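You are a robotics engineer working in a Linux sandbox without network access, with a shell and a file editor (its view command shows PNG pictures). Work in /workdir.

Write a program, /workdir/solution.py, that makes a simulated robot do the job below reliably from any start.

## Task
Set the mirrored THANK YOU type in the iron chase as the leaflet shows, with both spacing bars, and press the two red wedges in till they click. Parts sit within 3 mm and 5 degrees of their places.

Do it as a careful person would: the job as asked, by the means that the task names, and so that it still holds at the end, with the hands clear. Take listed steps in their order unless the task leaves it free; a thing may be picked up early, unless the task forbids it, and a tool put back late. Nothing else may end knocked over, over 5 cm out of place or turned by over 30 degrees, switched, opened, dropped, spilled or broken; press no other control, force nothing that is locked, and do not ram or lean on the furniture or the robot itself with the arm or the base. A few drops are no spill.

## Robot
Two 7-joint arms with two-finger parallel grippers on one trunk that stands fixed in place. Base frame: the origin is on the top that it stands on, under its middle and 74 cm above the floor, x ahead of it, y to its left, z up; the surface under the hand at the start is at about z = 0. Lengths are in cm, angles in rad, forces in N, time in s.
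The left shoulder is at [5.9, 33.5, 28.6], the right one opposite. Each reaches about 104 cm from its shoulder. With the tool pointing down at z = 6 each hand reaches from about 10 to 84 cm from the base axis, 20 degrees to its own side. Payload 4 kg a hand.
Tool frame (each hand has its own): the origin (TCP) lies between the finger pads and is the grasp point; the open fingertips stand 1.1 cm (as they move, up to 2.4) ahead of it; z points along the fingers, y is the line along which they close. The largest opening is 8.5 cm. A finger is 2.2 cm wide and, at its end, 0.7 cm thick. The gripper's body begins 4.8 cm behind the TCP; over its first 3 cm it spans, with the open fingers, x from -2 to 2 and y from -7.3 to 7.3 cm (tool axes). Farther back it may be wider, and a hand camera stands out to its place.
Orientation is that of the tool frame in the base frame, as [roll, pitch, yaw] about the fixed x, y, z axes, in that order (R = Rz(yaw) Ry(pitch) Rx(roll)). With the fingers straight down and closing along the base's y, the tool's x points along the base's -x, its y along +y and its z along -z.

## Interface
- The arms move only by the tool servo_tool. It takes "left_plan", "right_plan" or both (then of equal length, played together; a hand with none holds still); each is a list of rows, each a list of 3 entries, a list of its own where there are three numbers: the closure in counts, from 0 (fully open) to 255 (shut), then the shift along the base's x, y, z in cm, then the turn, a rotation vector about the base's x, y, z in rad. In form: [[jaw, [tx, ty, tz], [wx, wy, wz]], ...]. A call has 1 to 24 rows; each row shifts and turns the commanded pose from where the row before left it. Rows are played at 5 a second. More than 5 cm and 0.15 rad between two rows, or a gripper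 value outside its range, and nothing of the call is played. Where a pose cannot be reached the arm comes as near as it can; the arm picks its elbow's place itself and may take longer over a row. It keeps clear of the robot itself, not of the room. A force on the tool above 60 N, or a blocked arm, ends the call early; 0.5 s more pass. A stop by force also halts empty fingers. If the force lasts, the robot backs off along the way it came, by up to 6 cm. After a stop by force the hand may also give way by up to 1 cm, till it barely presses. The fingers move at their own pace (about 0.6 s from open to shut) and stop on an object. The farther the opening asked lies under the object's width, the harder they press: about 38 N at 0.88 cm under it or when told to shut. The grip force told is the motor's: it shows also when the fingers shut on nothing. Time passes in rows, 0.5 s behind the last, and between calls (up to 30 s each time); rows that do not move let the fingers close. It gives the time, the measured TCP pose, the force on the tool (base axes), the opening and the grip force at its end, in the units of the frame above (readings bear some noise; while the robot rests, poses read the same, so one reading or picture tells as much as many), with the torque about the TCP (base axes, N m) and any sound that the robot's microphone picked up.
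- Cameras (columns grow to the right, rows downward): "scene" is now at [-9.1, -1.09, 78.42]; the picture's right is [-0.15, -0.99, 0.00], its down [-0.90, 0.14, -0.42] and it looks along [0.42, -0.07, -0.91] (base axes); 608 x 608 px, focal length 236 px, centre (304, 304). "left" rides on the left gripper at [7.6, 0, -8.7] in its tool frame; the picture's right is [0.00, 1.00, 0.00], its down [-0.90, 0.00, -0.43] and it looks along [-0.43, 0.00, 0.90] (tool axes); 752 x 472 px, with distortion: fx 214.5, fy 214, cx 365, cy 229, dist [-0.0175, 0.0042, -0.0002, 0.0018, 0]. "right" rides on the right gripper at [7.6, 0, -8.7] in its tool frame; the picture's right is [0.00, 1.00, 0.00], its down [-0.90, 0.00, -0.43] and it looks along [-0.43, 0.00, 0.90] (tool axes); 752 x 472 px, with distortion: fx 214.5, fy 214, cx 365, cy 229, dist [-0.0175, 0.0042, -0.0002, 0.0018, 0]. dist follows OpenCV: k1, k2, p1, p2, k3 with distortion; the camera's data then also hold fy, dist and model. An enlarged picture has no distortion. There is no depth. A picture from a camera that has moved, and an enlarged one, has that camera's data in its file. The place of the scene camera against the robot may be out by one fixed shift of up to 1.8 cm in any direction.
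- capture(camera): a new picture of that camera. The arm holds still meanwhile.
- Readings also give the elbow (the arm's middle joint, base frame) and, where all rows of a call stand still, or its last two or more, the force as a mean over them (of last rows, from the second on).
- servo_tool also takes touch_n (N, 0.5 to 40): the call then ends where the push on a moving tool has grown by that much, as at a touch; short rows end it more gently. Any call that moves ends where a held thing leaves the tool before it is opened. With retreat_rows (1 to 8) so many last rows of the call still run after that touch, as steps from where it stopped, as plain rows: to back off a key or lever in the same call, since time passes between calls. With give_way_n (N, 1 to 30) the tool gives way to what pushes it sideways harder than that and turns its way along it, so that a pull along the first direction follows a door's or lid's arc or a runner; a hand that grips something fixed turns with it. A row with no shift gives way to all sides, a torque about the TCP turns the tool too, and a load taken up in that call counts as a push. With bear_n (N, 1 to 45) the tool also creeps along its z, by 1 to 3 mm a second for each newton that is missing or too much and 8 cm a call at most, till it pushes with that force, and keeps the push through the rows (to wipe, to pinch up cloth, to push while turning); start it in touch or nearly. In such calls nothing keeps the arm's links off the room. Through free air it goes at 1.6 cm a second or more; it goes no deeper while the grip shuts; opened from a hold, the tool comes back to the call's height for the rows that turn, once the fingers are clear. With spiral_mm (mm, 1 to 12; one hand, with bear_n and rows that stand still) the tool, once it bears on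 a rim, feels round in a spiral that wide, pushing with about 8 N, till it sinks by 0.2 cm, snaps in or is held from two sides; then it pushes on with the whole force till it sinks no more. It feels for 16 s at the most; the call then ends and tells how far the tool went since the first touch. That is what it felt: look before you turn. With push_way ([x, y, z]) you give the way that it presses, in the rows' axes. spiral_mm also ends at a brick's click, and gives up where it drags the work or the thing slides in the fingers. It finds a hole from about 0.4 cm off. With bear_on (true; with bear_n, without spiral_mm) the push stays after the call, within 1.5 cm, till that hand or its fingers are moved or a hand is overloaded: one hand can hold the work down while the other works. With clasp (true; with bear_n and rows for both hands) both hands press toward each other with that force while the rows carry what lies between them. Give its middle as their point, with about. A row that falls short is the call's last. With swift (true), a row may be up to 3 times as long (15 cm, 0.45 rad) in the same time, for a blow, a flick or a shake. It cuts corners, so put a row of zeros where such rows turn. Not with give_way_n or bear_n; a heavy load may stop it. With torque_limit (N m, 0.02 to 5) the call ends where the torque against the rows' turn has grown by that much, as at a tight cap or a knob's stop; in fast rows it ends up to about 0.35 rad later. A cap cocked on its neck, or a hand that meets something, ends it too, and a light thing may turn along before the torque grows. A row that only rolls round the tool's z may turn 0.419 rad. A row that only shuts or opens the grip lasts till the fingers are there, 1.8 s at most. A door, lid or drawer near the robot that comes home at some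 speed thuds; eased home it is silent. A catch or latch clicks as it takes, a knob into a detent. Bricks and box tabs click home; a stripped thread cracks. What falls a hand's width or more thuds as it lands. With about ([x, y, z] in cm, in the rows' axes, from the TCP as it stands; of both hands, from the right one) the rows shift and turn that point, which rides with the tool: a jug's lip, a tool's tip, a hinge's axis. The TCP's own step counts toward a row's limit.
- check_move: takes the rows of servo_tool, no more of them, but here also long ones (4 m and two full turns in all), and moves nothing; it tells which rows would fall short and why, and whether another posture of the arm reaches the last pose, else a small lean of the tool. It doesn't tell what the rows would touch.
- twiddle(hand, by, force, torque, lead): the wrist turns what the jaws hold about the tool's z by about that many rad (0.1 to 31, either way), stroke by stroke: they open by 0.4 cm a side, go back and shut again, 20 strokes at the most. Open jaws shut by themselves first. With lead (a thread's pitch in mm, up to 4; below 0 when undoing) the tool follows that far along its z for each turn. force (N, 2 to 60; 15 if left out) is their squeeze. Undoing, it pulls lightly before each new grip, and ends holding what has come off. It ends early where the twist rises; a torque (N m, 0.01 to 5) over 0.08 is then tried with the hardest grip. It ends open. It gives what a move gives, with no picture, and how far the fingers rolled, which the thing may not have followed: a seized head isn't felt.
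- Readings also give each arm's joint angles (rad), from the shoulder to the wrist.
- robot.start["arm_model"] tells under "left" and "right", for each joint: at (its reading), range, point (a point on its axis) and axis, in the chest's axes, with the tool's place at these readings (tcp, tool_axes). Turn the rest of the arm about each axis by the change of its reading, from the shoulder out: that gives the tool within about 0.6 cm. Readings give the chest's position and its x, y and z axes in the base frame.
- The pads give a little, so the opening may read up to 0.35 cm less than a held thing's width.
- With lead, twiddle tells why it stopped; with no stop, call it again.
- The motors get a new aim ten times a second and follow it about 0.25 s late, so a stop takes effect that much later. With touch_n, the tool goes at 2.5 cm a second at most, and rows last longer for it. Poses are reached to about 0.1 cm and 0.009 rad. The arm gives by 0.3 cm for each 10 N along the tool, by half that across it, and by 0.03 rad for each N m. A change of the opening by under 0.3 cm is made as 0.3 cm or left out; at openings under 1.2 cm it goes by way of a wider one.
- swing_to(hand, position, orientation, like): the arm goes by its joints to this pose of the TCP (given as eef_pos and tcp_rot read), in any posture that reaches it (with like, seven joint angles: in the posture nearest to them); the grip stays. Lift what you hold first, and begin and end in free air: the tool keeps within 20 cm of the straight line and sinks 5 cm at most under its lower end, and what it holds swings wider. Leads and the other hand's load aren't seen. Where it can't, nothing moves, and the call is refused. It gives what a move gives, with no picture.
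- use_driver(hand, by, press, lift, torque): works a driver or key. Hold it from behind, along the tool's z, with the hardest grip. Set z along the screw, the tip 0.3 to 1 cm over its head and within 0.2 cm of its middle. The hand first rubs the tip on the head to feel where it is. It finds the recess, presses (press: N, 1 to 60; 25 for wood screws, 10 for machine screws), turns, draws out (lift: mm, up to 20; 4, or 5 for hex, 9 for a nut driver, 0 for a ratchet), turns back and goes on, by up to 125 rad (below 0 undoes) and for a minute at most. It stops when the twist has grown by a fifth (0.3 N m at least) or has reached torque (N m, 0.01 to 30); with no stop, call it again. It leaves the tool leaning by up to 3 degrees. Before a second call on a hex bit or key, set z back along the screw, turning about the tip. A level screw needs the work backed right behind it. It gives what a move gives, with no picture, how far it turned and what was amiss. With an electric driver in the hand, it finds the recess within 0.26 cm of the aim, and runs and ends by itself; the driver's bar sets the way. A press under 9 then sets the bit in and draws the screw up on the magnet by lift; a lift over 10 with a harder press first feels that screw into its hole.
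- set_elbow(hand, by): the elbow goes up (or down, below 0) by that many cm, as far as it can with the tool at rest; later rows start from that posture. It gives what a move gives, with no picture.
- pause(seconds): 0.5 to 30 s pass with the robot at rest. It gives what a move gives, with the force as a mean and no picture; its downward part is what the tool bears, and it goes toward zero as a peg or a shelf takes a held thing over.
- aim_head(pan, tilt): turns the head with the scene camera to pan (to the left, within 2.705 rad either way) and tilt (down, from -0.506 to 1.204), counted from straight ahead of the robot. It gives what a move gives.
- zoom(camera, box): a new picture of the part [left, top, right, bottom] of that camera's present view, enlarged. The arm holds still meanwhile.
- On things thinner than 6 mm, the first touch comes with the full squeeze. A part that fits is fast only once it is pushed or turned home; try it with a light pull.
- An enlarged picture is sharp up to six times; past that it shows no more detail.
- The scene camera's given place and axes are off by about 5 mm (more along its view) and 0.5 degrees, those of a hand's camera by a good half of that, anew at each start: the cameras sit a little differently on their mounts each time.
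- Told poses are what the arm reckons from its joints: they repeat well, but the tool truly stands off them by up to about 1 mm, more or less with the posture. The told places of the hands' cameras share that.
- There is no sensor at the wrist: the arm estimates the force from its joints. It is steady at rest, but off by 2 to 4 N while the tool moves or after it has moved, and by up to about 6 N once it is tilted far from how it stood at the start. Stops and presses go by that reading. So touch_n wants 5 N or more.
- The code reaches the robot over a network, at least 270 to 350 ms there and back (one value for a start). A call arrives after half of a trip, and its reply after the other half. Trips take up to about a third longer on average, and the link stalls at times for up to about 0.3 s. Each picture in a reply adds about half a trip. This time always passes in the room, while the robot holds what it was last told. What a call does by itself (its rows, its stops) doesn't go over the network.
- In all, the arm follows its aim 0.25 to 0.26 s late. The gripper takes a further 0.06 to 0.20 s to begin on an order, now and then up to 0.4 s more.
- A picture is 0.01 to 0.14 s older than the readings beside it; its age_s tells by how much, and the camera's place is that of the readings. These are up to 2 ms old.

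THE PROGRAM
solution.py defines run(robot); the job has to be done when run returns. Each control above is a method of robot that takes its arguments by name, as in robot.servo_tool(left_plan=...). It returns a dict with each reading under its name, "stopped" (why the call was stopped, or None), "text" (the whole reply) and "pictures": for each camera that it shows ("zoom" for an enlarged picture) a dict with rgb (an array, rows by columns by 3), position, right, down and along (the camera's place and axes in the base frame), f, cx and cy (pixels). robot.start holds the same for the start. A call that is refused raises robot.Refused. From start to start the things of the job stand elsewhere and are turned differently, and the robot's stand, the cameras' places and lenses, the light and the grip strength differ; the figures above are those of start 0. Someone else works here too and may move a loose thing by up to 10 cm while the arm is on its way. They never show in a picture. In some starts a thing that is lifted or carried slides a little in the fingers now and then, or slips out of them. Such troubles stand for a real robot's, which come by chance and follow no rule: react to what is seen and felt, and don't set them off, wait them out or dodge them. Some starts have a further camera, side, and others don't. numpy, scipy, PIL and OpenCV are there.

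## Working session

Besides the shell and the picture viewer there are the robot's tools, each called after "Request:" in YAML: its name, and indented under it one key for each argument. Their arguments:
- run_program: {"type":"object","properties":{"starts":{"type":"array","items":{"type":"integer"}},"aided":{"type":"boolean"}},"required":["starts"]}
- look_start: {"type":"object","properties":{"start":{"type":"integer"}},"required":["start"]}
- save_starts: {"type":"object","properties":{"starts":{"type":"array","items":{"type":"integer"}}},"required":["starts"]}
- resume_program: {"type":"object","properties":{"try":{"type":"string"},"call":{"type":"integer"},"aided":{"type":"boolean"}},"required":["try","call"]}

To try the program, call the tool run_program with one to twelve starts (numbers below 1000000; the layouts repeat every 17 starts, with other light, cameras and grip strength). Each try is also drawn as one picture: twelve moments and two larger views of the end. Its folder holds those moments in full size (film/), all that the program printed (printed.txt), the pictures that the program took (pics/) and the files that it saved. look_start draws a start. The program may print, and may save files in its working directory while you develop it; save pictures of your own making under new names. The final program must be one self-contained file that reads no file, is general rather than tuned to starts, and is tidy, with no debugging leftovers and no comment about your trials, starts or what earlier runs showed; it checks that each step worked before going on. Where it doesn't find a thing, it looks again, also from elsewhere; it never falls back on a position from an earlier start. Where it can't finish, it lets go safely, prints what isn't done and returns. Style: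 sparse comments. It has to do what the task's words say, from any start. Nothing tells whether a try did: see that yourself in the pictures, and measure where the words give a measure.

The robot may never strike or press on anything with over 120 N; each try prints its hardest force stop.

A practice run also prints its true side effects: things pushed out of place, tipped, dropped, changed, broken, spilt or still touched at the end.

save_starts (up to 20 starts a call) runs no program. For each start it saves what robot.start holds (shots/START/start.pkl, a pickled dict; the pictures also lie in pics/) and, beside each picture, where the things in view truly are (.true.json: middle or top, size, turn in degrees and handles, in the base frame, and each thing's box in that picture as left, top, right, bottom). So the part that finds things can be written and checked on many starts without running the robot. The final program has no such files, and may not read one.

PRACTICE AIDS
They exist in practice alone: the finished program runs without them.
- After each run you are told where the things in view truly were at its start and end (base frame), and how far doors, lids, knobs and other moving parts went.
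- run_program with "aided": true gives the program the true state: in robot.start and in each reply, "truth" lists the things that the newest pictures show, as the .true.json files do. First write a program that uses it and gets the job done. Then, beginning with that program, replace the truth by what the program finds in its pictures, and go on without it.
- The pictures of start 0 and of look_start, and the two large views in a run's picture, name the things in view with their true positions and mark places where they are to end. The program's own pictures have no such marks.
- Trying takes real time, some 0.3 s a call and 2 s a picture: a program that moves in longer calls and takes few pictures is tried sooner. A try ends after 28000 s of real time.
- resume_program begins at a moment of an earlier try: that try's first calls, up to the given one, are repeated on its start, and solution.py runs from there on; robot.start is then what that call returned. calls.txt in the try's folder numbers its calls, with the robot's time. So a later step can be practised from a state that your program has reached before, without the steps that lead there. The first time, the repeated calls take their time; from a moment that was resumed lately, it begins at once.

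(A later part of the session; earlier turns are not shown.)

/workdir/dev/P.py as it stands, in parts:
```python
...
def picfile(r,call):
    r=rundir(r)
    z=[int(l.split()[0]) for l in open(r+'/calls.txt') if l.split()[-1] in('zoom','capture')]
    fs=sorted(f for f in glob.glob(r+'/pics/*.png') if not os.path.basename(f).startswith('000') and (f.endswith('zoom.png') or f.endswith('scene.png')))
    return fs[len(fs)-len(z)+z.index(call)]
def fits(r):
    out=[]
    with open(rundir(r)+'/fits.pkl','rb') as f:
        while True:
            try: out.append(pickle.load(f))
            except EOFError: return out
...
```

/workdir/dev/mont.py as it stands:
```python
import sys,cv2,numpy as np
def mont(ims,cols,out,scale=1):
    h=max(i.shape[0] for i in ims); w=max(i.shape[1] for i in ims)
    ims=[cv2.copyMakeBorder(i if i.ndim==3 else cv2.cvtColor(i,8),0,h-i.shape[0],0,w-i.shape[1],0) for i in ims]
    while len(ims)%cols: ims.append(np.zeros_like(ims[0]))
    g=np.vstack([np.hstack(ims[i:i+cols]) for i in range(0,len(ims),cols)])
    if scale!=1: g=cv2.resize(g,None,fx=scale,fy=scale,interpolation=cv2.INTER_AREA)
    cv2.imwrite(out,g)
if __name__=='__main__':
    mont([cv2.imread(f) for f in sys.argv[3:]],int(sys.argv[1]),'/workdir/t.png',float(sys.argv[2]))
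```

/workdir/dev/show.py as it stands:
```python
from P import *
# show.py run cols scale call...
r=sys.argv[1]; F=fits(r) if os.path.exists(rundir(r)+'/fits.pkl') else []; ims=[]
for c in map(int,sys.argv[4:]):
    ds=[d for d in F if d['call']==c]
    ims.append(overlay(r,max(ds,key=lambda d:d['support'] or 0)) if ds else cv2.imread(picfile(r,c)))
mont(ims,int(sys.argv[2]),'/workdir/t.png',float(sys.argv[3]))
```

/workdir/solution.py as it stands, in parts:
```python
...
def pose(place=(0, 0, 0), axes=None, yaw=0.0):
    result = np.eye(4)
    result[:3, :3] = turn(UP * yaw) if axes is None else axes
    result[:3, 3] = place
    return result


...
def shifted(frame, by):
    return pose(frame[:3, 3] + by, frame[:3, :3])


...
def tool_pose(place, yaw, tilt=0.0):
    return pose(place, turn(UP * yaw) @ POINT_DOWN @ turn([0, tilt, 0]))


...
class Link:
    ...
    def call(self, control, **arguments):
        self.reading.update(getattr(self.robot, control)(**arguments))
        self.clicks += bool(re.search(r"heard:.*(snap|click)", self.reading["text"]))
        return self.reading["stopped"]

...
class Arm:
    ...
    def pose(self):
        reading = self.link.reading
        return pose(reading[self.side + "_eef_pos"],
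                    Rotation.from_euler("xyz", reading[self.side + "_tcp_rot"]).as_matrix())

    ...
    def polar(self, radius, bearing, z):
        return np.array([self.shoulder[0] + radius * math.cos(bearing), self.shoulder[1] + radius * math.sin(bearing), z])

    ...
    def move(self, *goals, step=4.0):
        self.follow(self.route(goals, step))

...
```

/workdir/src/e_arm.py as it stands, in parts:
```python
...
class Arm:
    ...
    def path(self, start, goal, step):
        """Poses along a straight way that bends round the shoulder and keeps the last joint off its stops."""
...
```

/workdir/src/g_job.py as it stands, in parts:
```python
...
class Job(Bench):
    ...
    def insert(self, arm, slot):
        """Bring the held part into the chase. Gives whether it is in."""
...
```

```bash
cd /workdir; grep -v -E "~ +(id|miss|go|chase\?)" runs/012_start3/log.txt | awk '$1>140 && $1<280' | grep -v -E "stop:|found" | cut -c1-200; python dev/show.py 012_start2 2 0.8 171 248 319 351
```

```text
 142 239.9    chase [31.75 56.56 -0.21 yaw -90.2 tilt 0.2] 0.91
 145 246.8    chase [30.49 56.64 -0.23 yaw -90.2 tilt 0.0] 0.83
 148 253.8    chase [31.36 55.77 -0.22 yaw -90.2 tilt 0.1] 0.81
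 148 253.8   mount left [ 563.   -104.43 -295.93    1.02    2.45    0.34] [31.11 56.37 -0.00 yaw -90.1 tilt 0.0] [('[31.12 56.36 -0.00 yaw -90.1 tilt 0.0]', 0.91), ('[31.08 56.36 -0.00 yaw -90.1 tilt 
 152 264.0~   close K [31.35 81.37 0.00 yaw 159.0 tilt 0.0] 0.91
 155 269.9~   width 3.39 3.4 dz 0.02
 158 275.8    in hand [ 0.07 -0.05  0.  ] 0.75 free [ 0.01 -0.05  0.06] [-0.    0.01  0.  ] 0.87
 159 275.8~   chase [31.12 56.37 -0.00 yaw -90.1 tilt 0.0] 0.87
 161 280.8~   leg [ 0.4  -0.3   0.92] at [ 0.39 -0.33  0.87] [0.3, -1.2, -1.1]
 162 283.4~   leg [-0.15  0.13  0.92] at [ 0.08 -0.07  0.86] [-0.5, -3.9, -0.9]
 163 283.4~   in hand [ 0.  0. -0.] 0.88 free [ 0.03  0.   -0.03] [-0.  0.  0.] 0.82
 163 283.4~   seat [0.09 -0.07 0.06 yaw 0.0 tilt 0.1] [0.86 0.86 0.87 0.86]
 167 289.1    SET K [0.06 -0.02 0.01 yaw 0.2 tilt 0.0] 0.93
 167 289.1  PLAN N ('left', 0, 0.0) cost 0.0 [40.06 73.61 0.00 yaw -46.5 tilt 0.0] 
 170 293.1~   close N [39.94 74.24 0.00 yaw -46.0 tilt 0.0] 0.75
 173 299.1~   width 3.39 3.4 dz 0.02
 176 303.3~   in hand [ 0.04 -0.04  0.  ] 0.93 free [-0.   -0.05  0.04] [0.   0.01 0.  ] 0.93
 177 303.3    chase [31.12 56.36 -0.00 yaw -90.2 tilt 0.0] 0.63
 177 303.3  TROUBLE the chase is not where it was
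 180 307.6~   in hand [-0. -0.  0.] 0.9 free [-0.05  0.01  0.05] [-0.    0.01  0.  ] 0.89
 183 314.7  PLAN N ('left', 0, 0.0) cost 3.0 [41.00 70.00 0.00 yaw -90.0 tilt 0.0] 
 186 316.7~   close N [40.97 70.07 0.00 yaw -90.3 tilt 0.0] 0.95
 189 322.6~   width 3.39 3.4 dz 0.07
 192 326.1~   in hand [ 0.05 -0.04  0.  ] 0.93 free [ 0.   -0.05  0.05] [-0.    0.01  0.01] 0.92
 193 326.1    chase [31.10 56.33 -0.00 yaw -90.1 tilt 0.0] 0.73
 195 331.1~   leg [ 0.4  -0.3   0.92] at [ 0.37 -0.29  0.93] [0.3, -1.0, -1.0]
 196 333.6~   leg [-0.15  0.13  0.92] at [ 0.06 -0.03  0.92] [-2.5, -5.7, 0.7]
 197 333.6~   in hand [ 0. -0.  0.] 0.92 free [ 0.01 -0.   -0.  ] [-0. -0.  0.] 0.92
 197 333.6~   seat [0.06 -0.03 0.12 yaw 0.1 tilt 0.5] [0.91 0.91 0.94 0.93]
 201 339.3    SET N [0.03 -0.00 0.01 yaw 0.1 tilt 0.0] 0.94
 201 339.3  PLAN A ('left', 0, 0.0) cost 0.0 [41.60 34.12 0.00 yaw 166.4 tilt 0.0] 
 204 345.2~   close A [41.13 33.96 0.00 yaw 166.1 tilt 0.0] 0.96
 207 351.0~   width 3.39 3.4 dz -0.01
 210 356.1~   in hand [-0.02 -0.04  0.  ] 0.91 free [-0.05 -0.04  0.04] [0.   0.01 0.  ] 0.91
 211 356.1    chase [31.07 56.39 -0.00 yaw -90.1 tilt 0.0] 0.74
 213 361.4~   leg [ 0.4  -0.3   0.92] at [ 0.41 -0.32  0.95] [0.7, 0.3, -0.3]
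 214 363.9~   leg [-0.15  0.13  0.92] at [ 0.06 -0.01  0.88] [-2.4, -4.6, 0.5]
 215 363.9~   in hand [-0.   -0.01 -0.  ] 0.9 free [ 0.04 -0.01 -0.05] [ 0. -0.  0.] 0.88
 215 363.9~   seat [0.06 -0.01 0.08 yaw -0.0 tilt 0.3] [0.87 0.87 0.89 0.89]
 219 369.4    SET A [0.08 0.01 0.00 yaw -0.1 tilt 0.0] 0.98
 219 369.4  PLAN H ('left', 0, 0.0) cost 0.0 [37.04 43.77 0.00 yaw 165.7 tilt 0.0] 
 222 375.2~   close H [36.71 43.75 0.00 yaw 165.4 tilt 0.0] 0.97
 225 381.3~   width 3.39 3.4 dz -0.0
 228 386.4~   in hand [ 0.11 -0.04  0.  ] 0.99 free [ 0.07 -0.04  0.04] [0.   0.01 0.  ] 0.99
 229 386.4    chase [31.17 56.36 -0.00 yaw -90.2 tilt 0.0] 0.7
 231 391.5~   leg [ 0.4  -0.3   0.92] at [ 0.36 -0.31  0.93] [0.4, -1.0, -0.3]
 232 394.1~   leg [-0.15  0.13  0.92] at [ 0.02 -0.07  0.91] [-3.1, -4.6, 0.3]
 233 394.1~   in hand [ 0. -0. -0.] 0.99 free [ 0.1  -0.01 -0.09] [-0.   -0.01  0.  ] 0.98
 233 394.1~   seat [0.02 -0.08 0.11 yaw 0.2 tilt 0.4] [0.91 0.9  0.93 0.91]
 237 399.8    SET H [0.04 -0.08 0.00 yaw -0.1 tilt 0.1] 0.95
 237 399.8  PLAN T ('left', 0, 0.15) cost 0.9 [34.54 28.53 0.00 yaw 113.6 tilt 0.0] 
 241 408.1~   close T [34.20 28.38 0.00 yaw 113.3 tilt 0.0] 0.99
 244 414.2~   width 2.4 3.4 dz -0.02
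 244 414.2  TROUBLE the grip missed the T
 251 421.6  PLAN T ('left', 0, 0.0) cost 1.5 [41.96 29.35 0.00 yaw 114.8 tilt 0.0] 
 254 431.8~   close T [41.86 29.28 0.00 yaw 114.8 tilt 0.0] 0.91
 257 437.8~   width 3.39 3.4 dz 0.05
 261 447.2    in hand [0.02 0.05 0.  ] 0.77 free [0.09 0.04 0.08] [-0.   -0.01 -0.  ] 0.97
 262 447.2    chase [31.16 56.37 -0.00 yaw -90.2 tilt 0.0] 0.83
 264 451.8~   leg [ 0.4  -0.3   2.15] at [ 0.39 -0.31  2.13] [1.1, -0.7, -0.1]
 265 453.5~   leg [-0.13 -0.3   2.15] at [-0.06 -0.3   2.15] [1.0, -2.5, -0.2]
 266 455.4    leg [-0.13 -0.3   0.92] at [-0.04 -0.33  1.66] [0.2, -2.9, -2.2]
 266 455.4  TROUBLE caught
 269 457.5~   in hand [-0.    0.02  0.  ] 0.88 free [0.   0.02 0.01] [-0.  0. -0.] 0.88
 270 457.5~   chase [31.17 56.39 -0.00 yaw -90.1 tilt 0.0] 0.85
 272 462.0    leg [ 0.4  -0.3   2.15] at [ 0.39 -0.26  2.93] [0.0, -1.1, 1.2]
 272 462.0  TROUBLE caught
 275 464.0~   in hand [-0.  0.  0.] 0.87 free [0. 0. 0.] [ 0.  0. -0.] 0.88
 276 464.0~   chase [31.17 56.37 -0.00 yaw -90.2 tilt 0.0] 0.9
 278 468.4    leg [ 0.4  -0.3   2.15] at [ 0.41 -0.33  2.92] [1.0, -0.9, 0.9]
 278 468.4  TROUBLE caught
 278 468.4  TROUBLE the T does not go in
```

View /workdir/t.png

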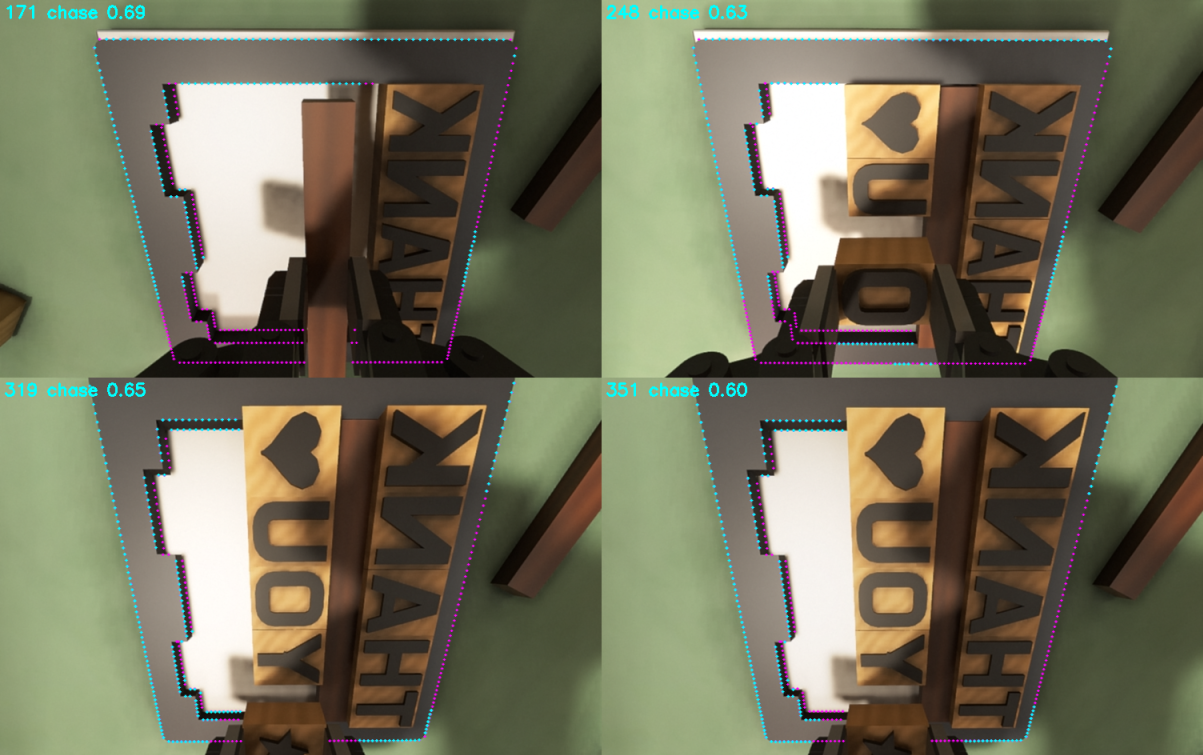

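```bash
cd /workdir; python dev/show.py 012_start3 2 0.85 262 270 577 615 
```

```text
(no output)
```

View /workdir/t.png

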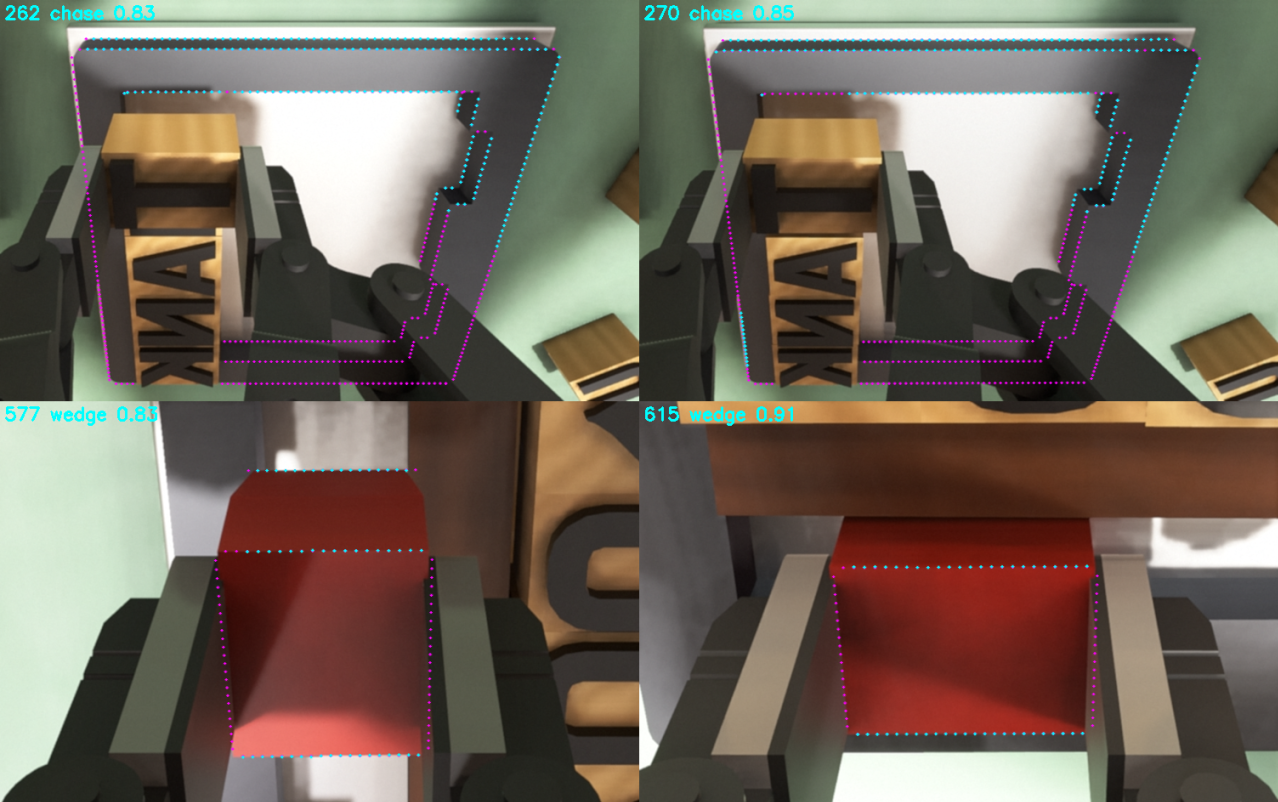

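```bash
cd /workdir; python - <<'EOF'
import sys; sys.path.insert(0,'dev')
from P import *
ims=[cv2.imread(picfile('012_start1',c)) for c in (460,476)]
F=fits('012_start3'); print([(d['call'],d['name']) for d in F if 276<d['call']<405 and d['name'] in('chase',)])
ims+=[cv2.imread(picfile('012_start3',c)) for c in (237,401)]
mont(ims,2,'t.png',.85)
EOF
grep -v -E "~ +(id|miss|go|chase\?)" runs/012_start3/log.txt | awk '$1>284 && $1<402' | grep -E "leg|firm|SET" | cut -c1-200
```

```text
[(295, 'chase'), (301, 'chase'), (307, 'chase'), (325, 'chase'), (331, 'chase'), (337, 'chase'), (355, 'chase'), (361, 'chase'), (367, 'chase'), (385, 'chase'), (391, 'chase')]
 297 501.0    leg [ 0.4  -0.3   2.15] at [ 0.35 -0.26  3.08] [1.4, -0.7, 0.8]
 303 507.1    leg [ 0.4  -0.3   2.15] at [ 0.41 -0.2   2.96] [-0.7, -0.6, 1.5]
 309 513.4    leg [ 0.4  -0.3   2.15] at [ 0.37 -0.26  2.95] [-0.4, -1.5, 1.1]
 327 538.3    leg [ 0.4  -0.3   2.15] at [ 0.38 -0.26  2.87] [-0.7, -1.0, 2.1]
 333 544.5    leg [ 0.4  -0.3   2.15] at [ 0.42 -0.29  2.86] [-0.3, -1.6, 2.4]
 339 551.0    leg [ 0.4  -0.3   2.15] at [ 0.41 -0.24  2.88] [0.6, -1.5, 1.3]
 357 575.9    leg [ 0.4  -0.3   2.15] at [ 0.44 -0.26  2.86] [0.9, -1.3, 2.2]
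 363 582.4    leg [ 0.4  -0.3   2.15] at [ 0.4  -0.22  2.87] [1.1, -0.1, 0.5]
 369 588.9    leg [ 0.4  -0.3   2.15] at [ 0.41 -0.26  2.79] [0.9, -1.1, 0.4]
 387 613.3    leg [ 0.4  -0.3   2.15] at [ 0.44 -0.31  2.81] [0.6, -1.1, -0.7]
 393 619.6~   leg [ 0.4  -0.3   2.15] at [ 0.41 -0.34  2.14] [0.9, -1.4, -0.1]
 394 621.4~   leg [-0.13 -0.3   2.15] at [ 0.01 -0.34  2.15] [2.3, -3.8, -1.2]
 395 623.5~   leg [-0.13 -0.3   0.92] at [-0.03 -0.33  0.96] [0.2, -5.8, -0.1]
 396 625.3~   leg [-0.05  0.13  0.92] at [ 0.01 -0.04  0.91] [-2.4, -2.2, -1.3]
 401 630.7    SET T [0.12 -0.11 0.00 yaw -1.6 tilt 0.0] 0.87
```

View /workdir/t.png

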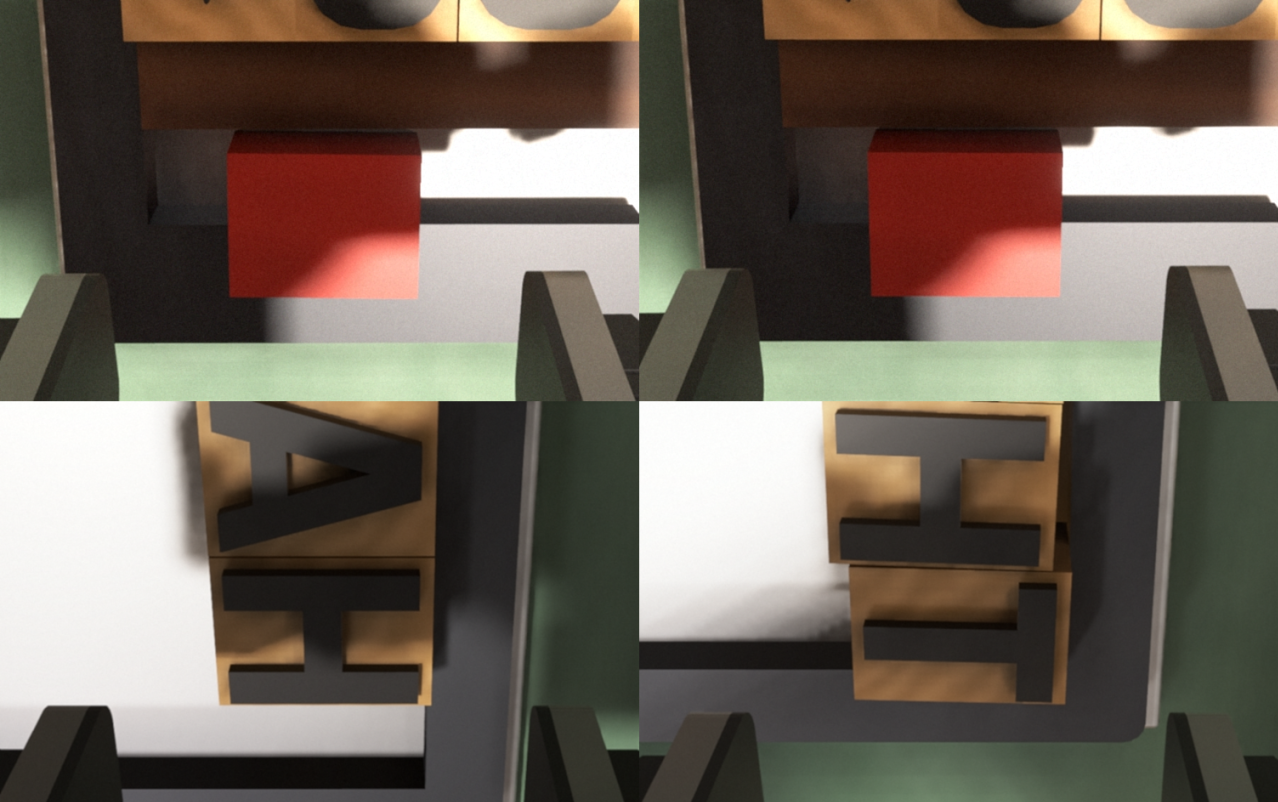

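```bash
cd /workdir; cat > dev/e8.py <<'EOF'

def run(robot):
    np.set_printoptions(precision=2,suppress=True,linewidth=200)
    k=Link(robot); L,R=Arm(k,'left'),Arm(k,'right')
    def show(t,a=L):
        print(f'{t:10s}',k.reading['time'],a.angles,np.array(k.reading[a.side+'_elbow']),10*(a.pose[:3,3]-a.aim[:3,3]))
    def up(a=L):
        try: k.call('set_elbow',hand=a.side,by=30)
        except robot.Refused as e: print('refused',e)
        show('  up',a)
    print(L.upper,L.fore,L.hand,L.shoulder)
    p=L.polar(38,.6,10)
    L.move(tool_pose(p,.6)); show('0'); up(); print(k.reading['text'].splitlines()[-1])
    for s in (-.7,-1.3,-1.8,-2.2,-2.6): L.move(tool_pose(p,.6+s)); show(str(s))
    up(); L.move(shifted(L.aim,[0,0,-2])); show('down2'); L.move(shifted(L.aim,[0,0,2])); show('up2')
    L.move(tool_pose(p,.6)); show('0'); up()
    for s in (1.3,1.8,2.6): L.move(tool_pose(p,.6+s)); show(str(s))
    up(); L.move(tool_pose(p,.6)); show('0'); up()
    L.move(tool_pose(L.polar(60,.9,10),.9-1.5)); show('far -1.5'); up()
    L.move(tool_pose(L.polar(30,.9,44),.9)); show('park'); up()
    T=L.aim
    k.call('swing_to',hand='left',position=T[:3,3].tolist(),orientation=Rotation.from_matrix(T[:3,:3]).as_euler('xyz').tolist(),like=[-.9,0,0,1.45,0,1.7,0]); show('swing'); print(k.reading['text'].splitlines()[-1])
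    L.move(shifted(L.aim,[0,0,-1])); show('after')
    L.move(tool_pose(L.polar(38,-.6,10),-.6)); show('unpark'); up()
    show('R',R); up(R)
    R.move(tool_pose(R.polar(40,-.3,25),-.3)); show('R',R); up(R)
EOF
cat src/[a-f]*.py dev/dbg.py dev/e8.py > solution.py
```

```text
(no output)
```

Request:
run_program:
  starts: [2]

```text
start 2: the program crashed; ended at 62 s after 25 calls; force stops 0; side effects: none; picture: runs/013_start2/film.png
truly, at the start (base frame, cm): iron chase middle [33.1, 53.3, 0.9], turned -92.0 degrees; letter t block middle [37.5, 36.0, 1.2], turned 174.0 degrees; letter h block middle [6.3, 78.6, 1.2], turned 12.0 degrees; letter a block middle [34.1, 67.3, 1.2], turned 113.0 degrees; letter n block middle [30.1, 73.5, 1.2], turned 133.0 degrees; letter k block middle [40.9, 70.5, 1.2], turned 84.0 degrees; star block middle [23.7, 74.0, 1.2], turned 175.0 degrees; letter y block middle [19.1, 35.0, 1.2], turned 1.0 degrees; letter o block middle [39.5, 75.7, 1.2], turned -104.0 degrees; letter u block middle [43.7, 37.7, 1.2], turned 150.0 degrees; heart block middle [14.5, 48.5, 1.2], turned 142.0 degrees; spacing bar middle [28.5, 83.7, 0.7], turned -18.0 degrees; spacing bar middle [46.7, 58.9, 0.7], turned -115.0 degrees; red wedge middle [45.4, 26.8, 1.1], turned -153.0 degrees; red wedge middle [29.7, 35.8, 1.1], turned 0.0 degrees; stamp handle middle [42.0, 10.0, 3.8], turned 90.0 degrees
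truly, at the end (base frame, cm): iron chase middle [33.1, 53.3, 0.9], turned -92.0 degrees; letter t block middle [37.5, 36.0, 1.2], turned 174.0 degrees; letter h block middle [6.3, 78.6, 1.2], turned 12.0 degrees; letter a block middle [34.1, 67.3, 1.2], turned 113.0 degrees; letter n block middle [30.1, 73.5, 1.2], turned 133.0 degrees; letter k block middle [40.9, 70.5, 1.2], turned 84.0 degrees; star block middle [23.7, 74.0, 1.2], turned 175.0 degrees; letter y block middle [19.1, 35.0, 1.2], turned 1.0 degrees; letter o block middle [39.5, 75.7, 1.2], turned -104.0 degrees; letter u block middle [43.7, 37.7, 1.2], turned 150.0 degrees; heart block middle [14.5, 48.5, 1.2], turned 142.0 degrees; spacing bar middle [28.5, 83.7, 0.7], turned -18.0 degrees; spacing bar middle [46.7, 58.9, 0.7], turned -115.0 degrees; red wedge middle [45.4, 26.8, 1.1], turned -153.0 degrees; red wedge middle [29.7, 35.8, 1.1], turned 0.0 degrees; stamp handle middle [42.0, 15.5, 3.8], turned 90.0 degrees
.89 61.6 ] [0.22 0.53 0.27]
-2.6       17.4 [-1.28  0.73 -1.02  2.    0.82  0.9   1.81] [13.09 59.81 60.31] [0.17 0.17 0.28]
  up       19.9 [-0.84  0.5  -0.32  2.02  0.25  0.66  2.36] [18.91 48.28 65.6 ] [ 0.27  0.17 -0.02]
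down2      20.9 [-0.83  0.54 -0.3   2.04  0.27  0.6   2.34] [20.1  49.22 64.81] [-0.4  -0.32 -0.09]
up2        22.0 [-0.84  0.5  -0.33  2.02  0.25  0.66  2.36] [18.8  48.33 65.6 ] [ 0.23  0.06 -0.07]
0          27.4 [-0.29  0.49  0.43  2.04 -0.32  0.68  0.32] [25.09 39.18 65.6 ] [0.02 0.27 0.25]
  up       28.6 [-0.29  0.49  0.43  2.04 -0.31  0.68  0.32] [25.09 39.18 65.6 ] [0.02 0.27 0.25]
1.3        32.0 [-0.05  0.56  0.78  2.05 -0.57  0.76 -0.72] [28.69 34.91 64.  ] [-0.36 -0.55 -0.34]
1.8        34.0 [ 0.04  0.61  0.91  2.05 -0.67  0.81 -1.12] [30.4  32.91 62.9 ] [ 0.25 -0.34 -0.03]
2.6        36.7 [ 0.15  0.71  1.13  2.05 -0.82  0.93 -1.76] [33.7 29.7 60.1] [0.27 0.27 0.2 ]
  up       39.1 [-0.28  0.49  0.43  2.04 -0.31  0.68 -2.28] [25.11 39.18 65.59] [-0.03  0.07  0.3 ]
0          44.5 [-0.82  0.49 -0.3   2.02  0.24  0.65 -0.23] [19.01 47.91 65.69] [ 0.05 -0.47  0.08]
  up       45.6 [-0.82  0.49 -0.3   2.02  0.24  0.65 -0.23] [18.99 47.81 65.69] [ 0.15 -0.47  0.08]
far -1.5   48.9 [-1.17  0.95 -0.58  1.17  0.51  1.16  1.19] [18.81 64.6  53.19] [ 0.19  0.25 -0.24]
  up       50.4 [-1.08  0.91 -0.37  1.18  0.32  1.11  1.3 ] [21.1  62.31 54.69] [ 0.09 -0.05 -0.04]
park       54.2 [-1.04 -0.02 -0.14  1.46  0.    1.71  0.01] [ 5.   32.4  70.61] [ 0.14 -0.04 -0.26]
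  up       55.3 [-1.04 -0.02 -0.14  1.46  0.    1.71  0.01] [ 5.   32.4  70.61] [ 0.34  0.26 -0.56]
swing      56.8 [-1.04 -0.02 -0.14  1.46  0.    1.71  0.01] [ 5.   32.4  70.61] [ 0.34  0.26 -0.56]
head pan, tilt: [0.74, 0.747]
after      57.8 [-1.04 -0.02 -0.14  1.49  0.    1.68  0.01] [ 5.   32.4  70.61] [0.26 0.12 0.18]
Traceback (most recent call last):
  File "solution.py", line 1130, in run
    L.move(tool_pose(L.polar(38,-.6,10),-.6)); show('unpark'); up()
    ~~~~~~^^^^^^^^^^^^^^^^^^^^^^^^^^^^^^^^^^^
  File "solution.py", line 772, in move
    self.follow(self.route(goals, step))
    ~~~~~~~~~~~^^^^^^^^^^^^^^^^^^^^^^^^^
  File "solution.py", line 781, in follow
    raise Trouble(stopped or "the arm fell short")
<run_path>.Trouble: the arm fell short
```

```bash
cd /workdir && ls src dev && wc -l src/*.py && cat src/a_base.py src/b_shapes.py
```

```text
dev:
P.py
blocks.pkl
dbg.py
e1.py
e2.py
e3.py
e4.py
e5.py
e6.py
e7.py
e8.py
g1.py
g10.py
g11.py
g12.py
g13.py
g14.py
g2.py
g3.py
g4.py
g5.py
g6.py
g7.py
g8.py
g9.py
lg.sh
mont.py
mounts.pkl
show.py
xlib.py

src:
a_base.py
b_shapes.py
c_vision.py
d_table.py
e_arm.py
f_bench.py
g_job.py
   77 src/a_base.py
  141 src/b_shapes.py
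  224 src/c_vision.py
  138 src/d_table.py
  235 src/e_arm.py
  227 src/f_bench.py
  389 src/g_job.py
 1431 total
"""Set the mirrored THANK YOU type in the iron chase and lock it with the two wedges.

Lengths are in cm and angles in rad. Poses are 4 x 4 matrices.
"""
import contextlib
import copy
import itertools
import math
import re

import cv2
import numpy as np
from numpy.lib.stride_tricks import sliding_window_view
from scipy.ndimage import gaussian_filter1d
from scipy.optimize import least_squares
from scipy.spatial.transform import Rotation

UP = np.array([0.0, 0.0, 1.0])


# ---------------------------------------------------------------- geometry

def turn(vector):
    return cv2.Rodrigues(np.array(vector, float))[0]


def rotvec(matrix):
    return Rotation.from_matrix(matrix).as_rotvec()


def pose(place=(0, 0, 0), axes=None, yaw=0.0):
    result = np.eye(4)
    result[:3, :3] = turn(UP * yaw) if axes is None else axes
    result[:3, 3] = place
    return result


def offset(six):
    return pose(six[:3], turn(six[3:6]))


def shifted(frame, by):
    return pose(frame[:3, 3] + by, frame[:3, :3])


def inverse(frame):
    return pose(-frame[:3, :3].T @ frame[:3, 3], frame[:3, :3].T)


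def carry(frame, points):
    return np.asarray(points, float) @ frame[:3, :3].T + frame[:3, 3]


def heading(frame):
    return math.atan2(frame[1, 0], frame[0, 0])


def wrap(angle):
    return (angle + math.pi) % math.tau - math.pi


def gap(first, second):
    return float(np.linalg.norm(first[:2, 3] - second[:2, 3]))


def rectangle(width, depth):
    return np.array([[-1, -1], [1, -1], [1, 1], [-1, 1]]) * [width / 2, depth / 2]


def box(xs, ys, zs):
    return np.array(list(itertools.product(xs, ys, zs)), float)


def lifted(points, z):
    points = np.asarray(points, float)
    return np.concatenate([points, np.full(points.shape[:-1] + (1,), z)], -1)


# ---------------------------------------------------------------- the things

# Each kind of edge has a tone (a mix of log colours) that rises toward its inside.
WARM, GLYPH, IRON, CREASE = range(4)
TONES = np.float32([[1, -0.5, -0.5], [-1.4, 0.5, 0.5], [0, -1, 0], [0.34, 0.33, 0.33]])
EDGE_FLOOR = np.float32([0.015, 0.025, 0.03, 0.02])
EDGE_WEIGHT = np.float32([1.0, 1.0, 1.0, 0.4])
MOUNT_SLACK = np.array([0.1, 0.1, 0.1, 0.002, 0.002, 0.002])
ON_TABLE = np.array([1, 1, 1e-3, 1e-4, 1e-4, 0.2])
ROUGH = np.array([1, 1, 0.5, 0.015, 0.015, 0.2])

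FLOOR, RIM = 0.8, 1.8
INNER_X, HEAD_Y, TONGUE_Y, NOTCH_Y = 6.53, 6.29, -5.48, -6.28
NOTCH_X = (1.97, 5.03)
BLOCK_DEPTH, SHOULDER, TYPE_HIGH = 3.4, 2.0, 2.25


class Prism:
    """Upright walls over closed outlines that have their material on the left."""

    def __init__(self, outlines, low, high, kind, spacing, walls=True, trim=0.06, taper=0.0):
        self.outlines = [np.array(o, float) for o in outlines]
        self.low, self.high, self.kind, self.walls, self.taper = low, high, kind, walls, taper
        points, ways = [], []
        for outline in self.outlines:
            for a, b in zip(outline, np.roll(outline, -1, 0)):
                length = np.linalg.norm(b - a)
                count = max(1, round((length - 2 * trim) / spacing))
                along = trim + (np.arange(count) + 0.5) / count * (length - 2 * trim)
                points += [a + (b - a) * s / length for s in along]
                ways += [(b - a) / length] * count
        self.points, self.ways = np.array(points), np.array(ways)
        self.cover = np.zeros((360, 360), np.uint8)
        cv2.fillPoly(self.cover, [np.int32(o * 20 + 180.5) for o in self.outlines], 1)
        self.cover = cv2.erode(self.cover, np.ones((3, 3), np.uint8))

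    def hides(self, points, eye):
        share = (self.high - points[:, 2:]) / (eye[2] - points[:, 2:])
        index = np.clip((points[:, :2] + share * (eye - points)[:, :2]) * 20 + 180.5, 0, 359).astype(int)
        return (share[:, 0] > 1e-6) & (self.cover[index[:, 1], index[:, 0]] > 0)

    def edges(self, eye):
        sight = eye[:2] - self.points
        facing = (sight[:, 0] * self.ways[:, 1] - sight[:, 1] * self.ways[:, 0]) / (eye[2] - self.high)
        points = lifted(self.points, self.high)
        points[facing > 0, 2] = self.low
        if self.taper:
            foot = facing > self.taper / self.low
            points[foot] = lifted(self.points[foot] - self.taper * self.ways[foot, ::-1] * [1, -1], 0)
        ways, kinds = lifted(self.ways, 0), np.full(len(points), self.kind)
        crease = (facing * (self.high - self.low) > 0.25) & self.walls
        return (np.r_[points, lifted(self.points[crease], self.high)], np.r_[ways, ways[crease]],
                np.r_[kinds, np.full(crease.sum(), CREASE)])


class Shape:
    def __init__(self, name, size, prisms, symmetry=1, least_seen=0.6):
        self.name, self.size, self.prisms = name, np.array(size), prisms
        self.symmetry, self.least_seen = symmetry, least_seen
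        self.height, self.neighbours = size[2], []
        self.radius = math.hypot(size[0], size[1]) / 2
        self.corners = box((-size[0] / 2, size[0] / 2), (-size[1] / 2, size[1] / 2), (0, size[2]))

    def edges(self, eye):
        points, ways, kinds = (np.concatenate(part) for part in zip(*(p.edges(eye) for p in self.prisms)))
        keep = ~np.any([p.hides(points, eye) for p in self.prisms], 0)
        for other, into in self.neighbours:
            keep &= ~other.covers(carry(into, points), carry(into, eye))
        return points[keep], ways[keep], kinds[keep]

    def covers(self, points, eye):
        """Which points lie against this shape or behind it."""
        if self.prisms[0].kind == IRON:
            return self.prisms[0].hides(points, eye)
        body = self.size * [0.5, 0.5, 0] + [0.12, 0.12, self.prisms[0].high + 0.05]
        limits = (np.array([body * [-1, -1, 0] - UP, body])[:, None] - points) / (eye - points + 1e-9)
        behind = np.maximum(limits.min(0).max(1), 0) < limits.max(0).min(1)
        return behind | self.prisms[-1].hides(points, eye)

    def among(self, frame, others):
        """This shape at a pose where other (shape, pose) pairs hide some of its edges."""
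        nested = copy.copy(self)
        nested.neighbours = [(other, inverse(place) @ frame) for other, place in others]
        return nested

    def hull(self, margin=0.0):
        return self.corners + margin * np.sign(self.corners) * [1, 1, 0]


def chase_shape():
    near, far = NOTCH_X
    side = [(INNER_X, HEAD_Y), (INNER_X, TONGUE_Y), (far, TONGUE_Y), (far, NOTCH_Y), (near, NOTCH_Y), (near, TONGUE_Y)]
    opening = side + [(-x, y) for x, y in side[::-1]]
    iron = Prism([rectangle(16.0, 15.4), opening], FLOOR, RIM, IRON, 0.25, trim=0.15)
    return Shape("chase", (16.8, 16.2, RIM), [iron], least_seen=0.25)


def mirrored(half):
    return half + [(-x, y) for x, y in half[::-1] if x]


def spun(half):
    return half + [(-x, -y) for x, y in half]


def bowl(x, y, radius):
    return [(x - radius * (1 - math.sin(a)), y + radius * (1 - math.cos(a))) for a in np.linspace(0, math.pi / 2, 5)]


def ring(x, y, radius):
    lower = bowl(x, -y, radius)
    return mirrored(lower + [(u, -v) for u, v in lower[::-1]])


def block_shape(name, width, *outlines, symmetry=1):
    body = Prism([rectangle(width, BLOCK_DEPTH)], 0, SHOULDER, WARM, 0.16)
    face = Prism(outlines, SHOULDER, TYPE_HIGH, GLYPH, 0.14, walls=False)
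    return Shape(name, (width, BLOCK_DEPTH, TYPE_HIGH), [body, face], symmetry)


CHASE = chase_shape()
BLOCKS = {shape.name: shape for shape in (
    block_shape("T", 2.36, mirrored([(0.3, -1.5), (0.3, 0.9), (1.01, 0.9), (1.01, 1.5)])),
    block_shape("H", 2.61, mirrored([(0.53, -0.3), (0.53, -1.5), (1.13, -1.5), (1.13, 1.5), (0.53, 1.5), (0.53, 0.3)]),
                symmetry=2),
    block_shape("A", 2.81, mirrored([(0.48, -0.96), (0.63, -1.5), (1.24, -1.5), (0.41, 1.5)]),
                [(0, 0.73), (0.33, -0.45), (-0.33, -0.45)]),
    block_shape("N", 2.69, spun([(0.57, 0.38), (0.57, -1.5), (1.17, -1.5), (1.17, 1.5), (0.55, 1.5)]), symmetry=2),
    block_shape("K", 2.46, [(1.07, -1.5), (1.07, 1.5), (0.47, 1.5), (0.47, 0.27), (-0.44, 1.5), (-1.1, 1.5),
                            (-0.3, 0.28), (-1.1, -1.5), (-0.47, -1.5), (0.11, -0.3), (0.47, -0.79), (0.47, -1.5)]),
    block_shape("star", 2.5, [(r * math.sin(a), r * math.cos(a) - 0.1) for r, a in
                              zip(itertools.cycle((1.13, 0.48)), -np.arange(10) * math.pi / 5)]),
    block_shape("Y", 2.76, mirrored([(0.3, -1.5), (0.3, -0.2), (1.25, 1.5), (0.59, 1.5), (0, 0.5)])),
    block_shape("O", 2.63, ring(1.15, 1.5, 0.84), ring(0.55, 0.9, 0.24)[::-1], symmetry=2),
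    block_shape("U", 2.44, mirrored(bowl(1.05, -1.5, 0.84) + [(1.05, 1.5), (0.45, 1.5)] + bowl(0.45, -0.9, 0.24)[::-1])),
    block_shape("heart", 2.6, mirrored([(0, -1.12), (0.2, -0.81), (0.94, 0), (1.08, 0.42), (0.94, 0.85),
                                         (0.57, 1.05), (0.22, 0.95), (0, 0.69)])),
)}
BAR = Shape("bar", (12.93, 1.6, 1.3), [Prism([rectangle(12.93, 1.6)], 0, 1.3, WARM, 0.2)], 2)
WEDGE = Shape("wedge", (3.0, 2.4, 2.2), [Prism([rectangle(3.0, 2.4)], 0.9, 2.2, WARM, 0.12, taper=0.2)], 2)
```

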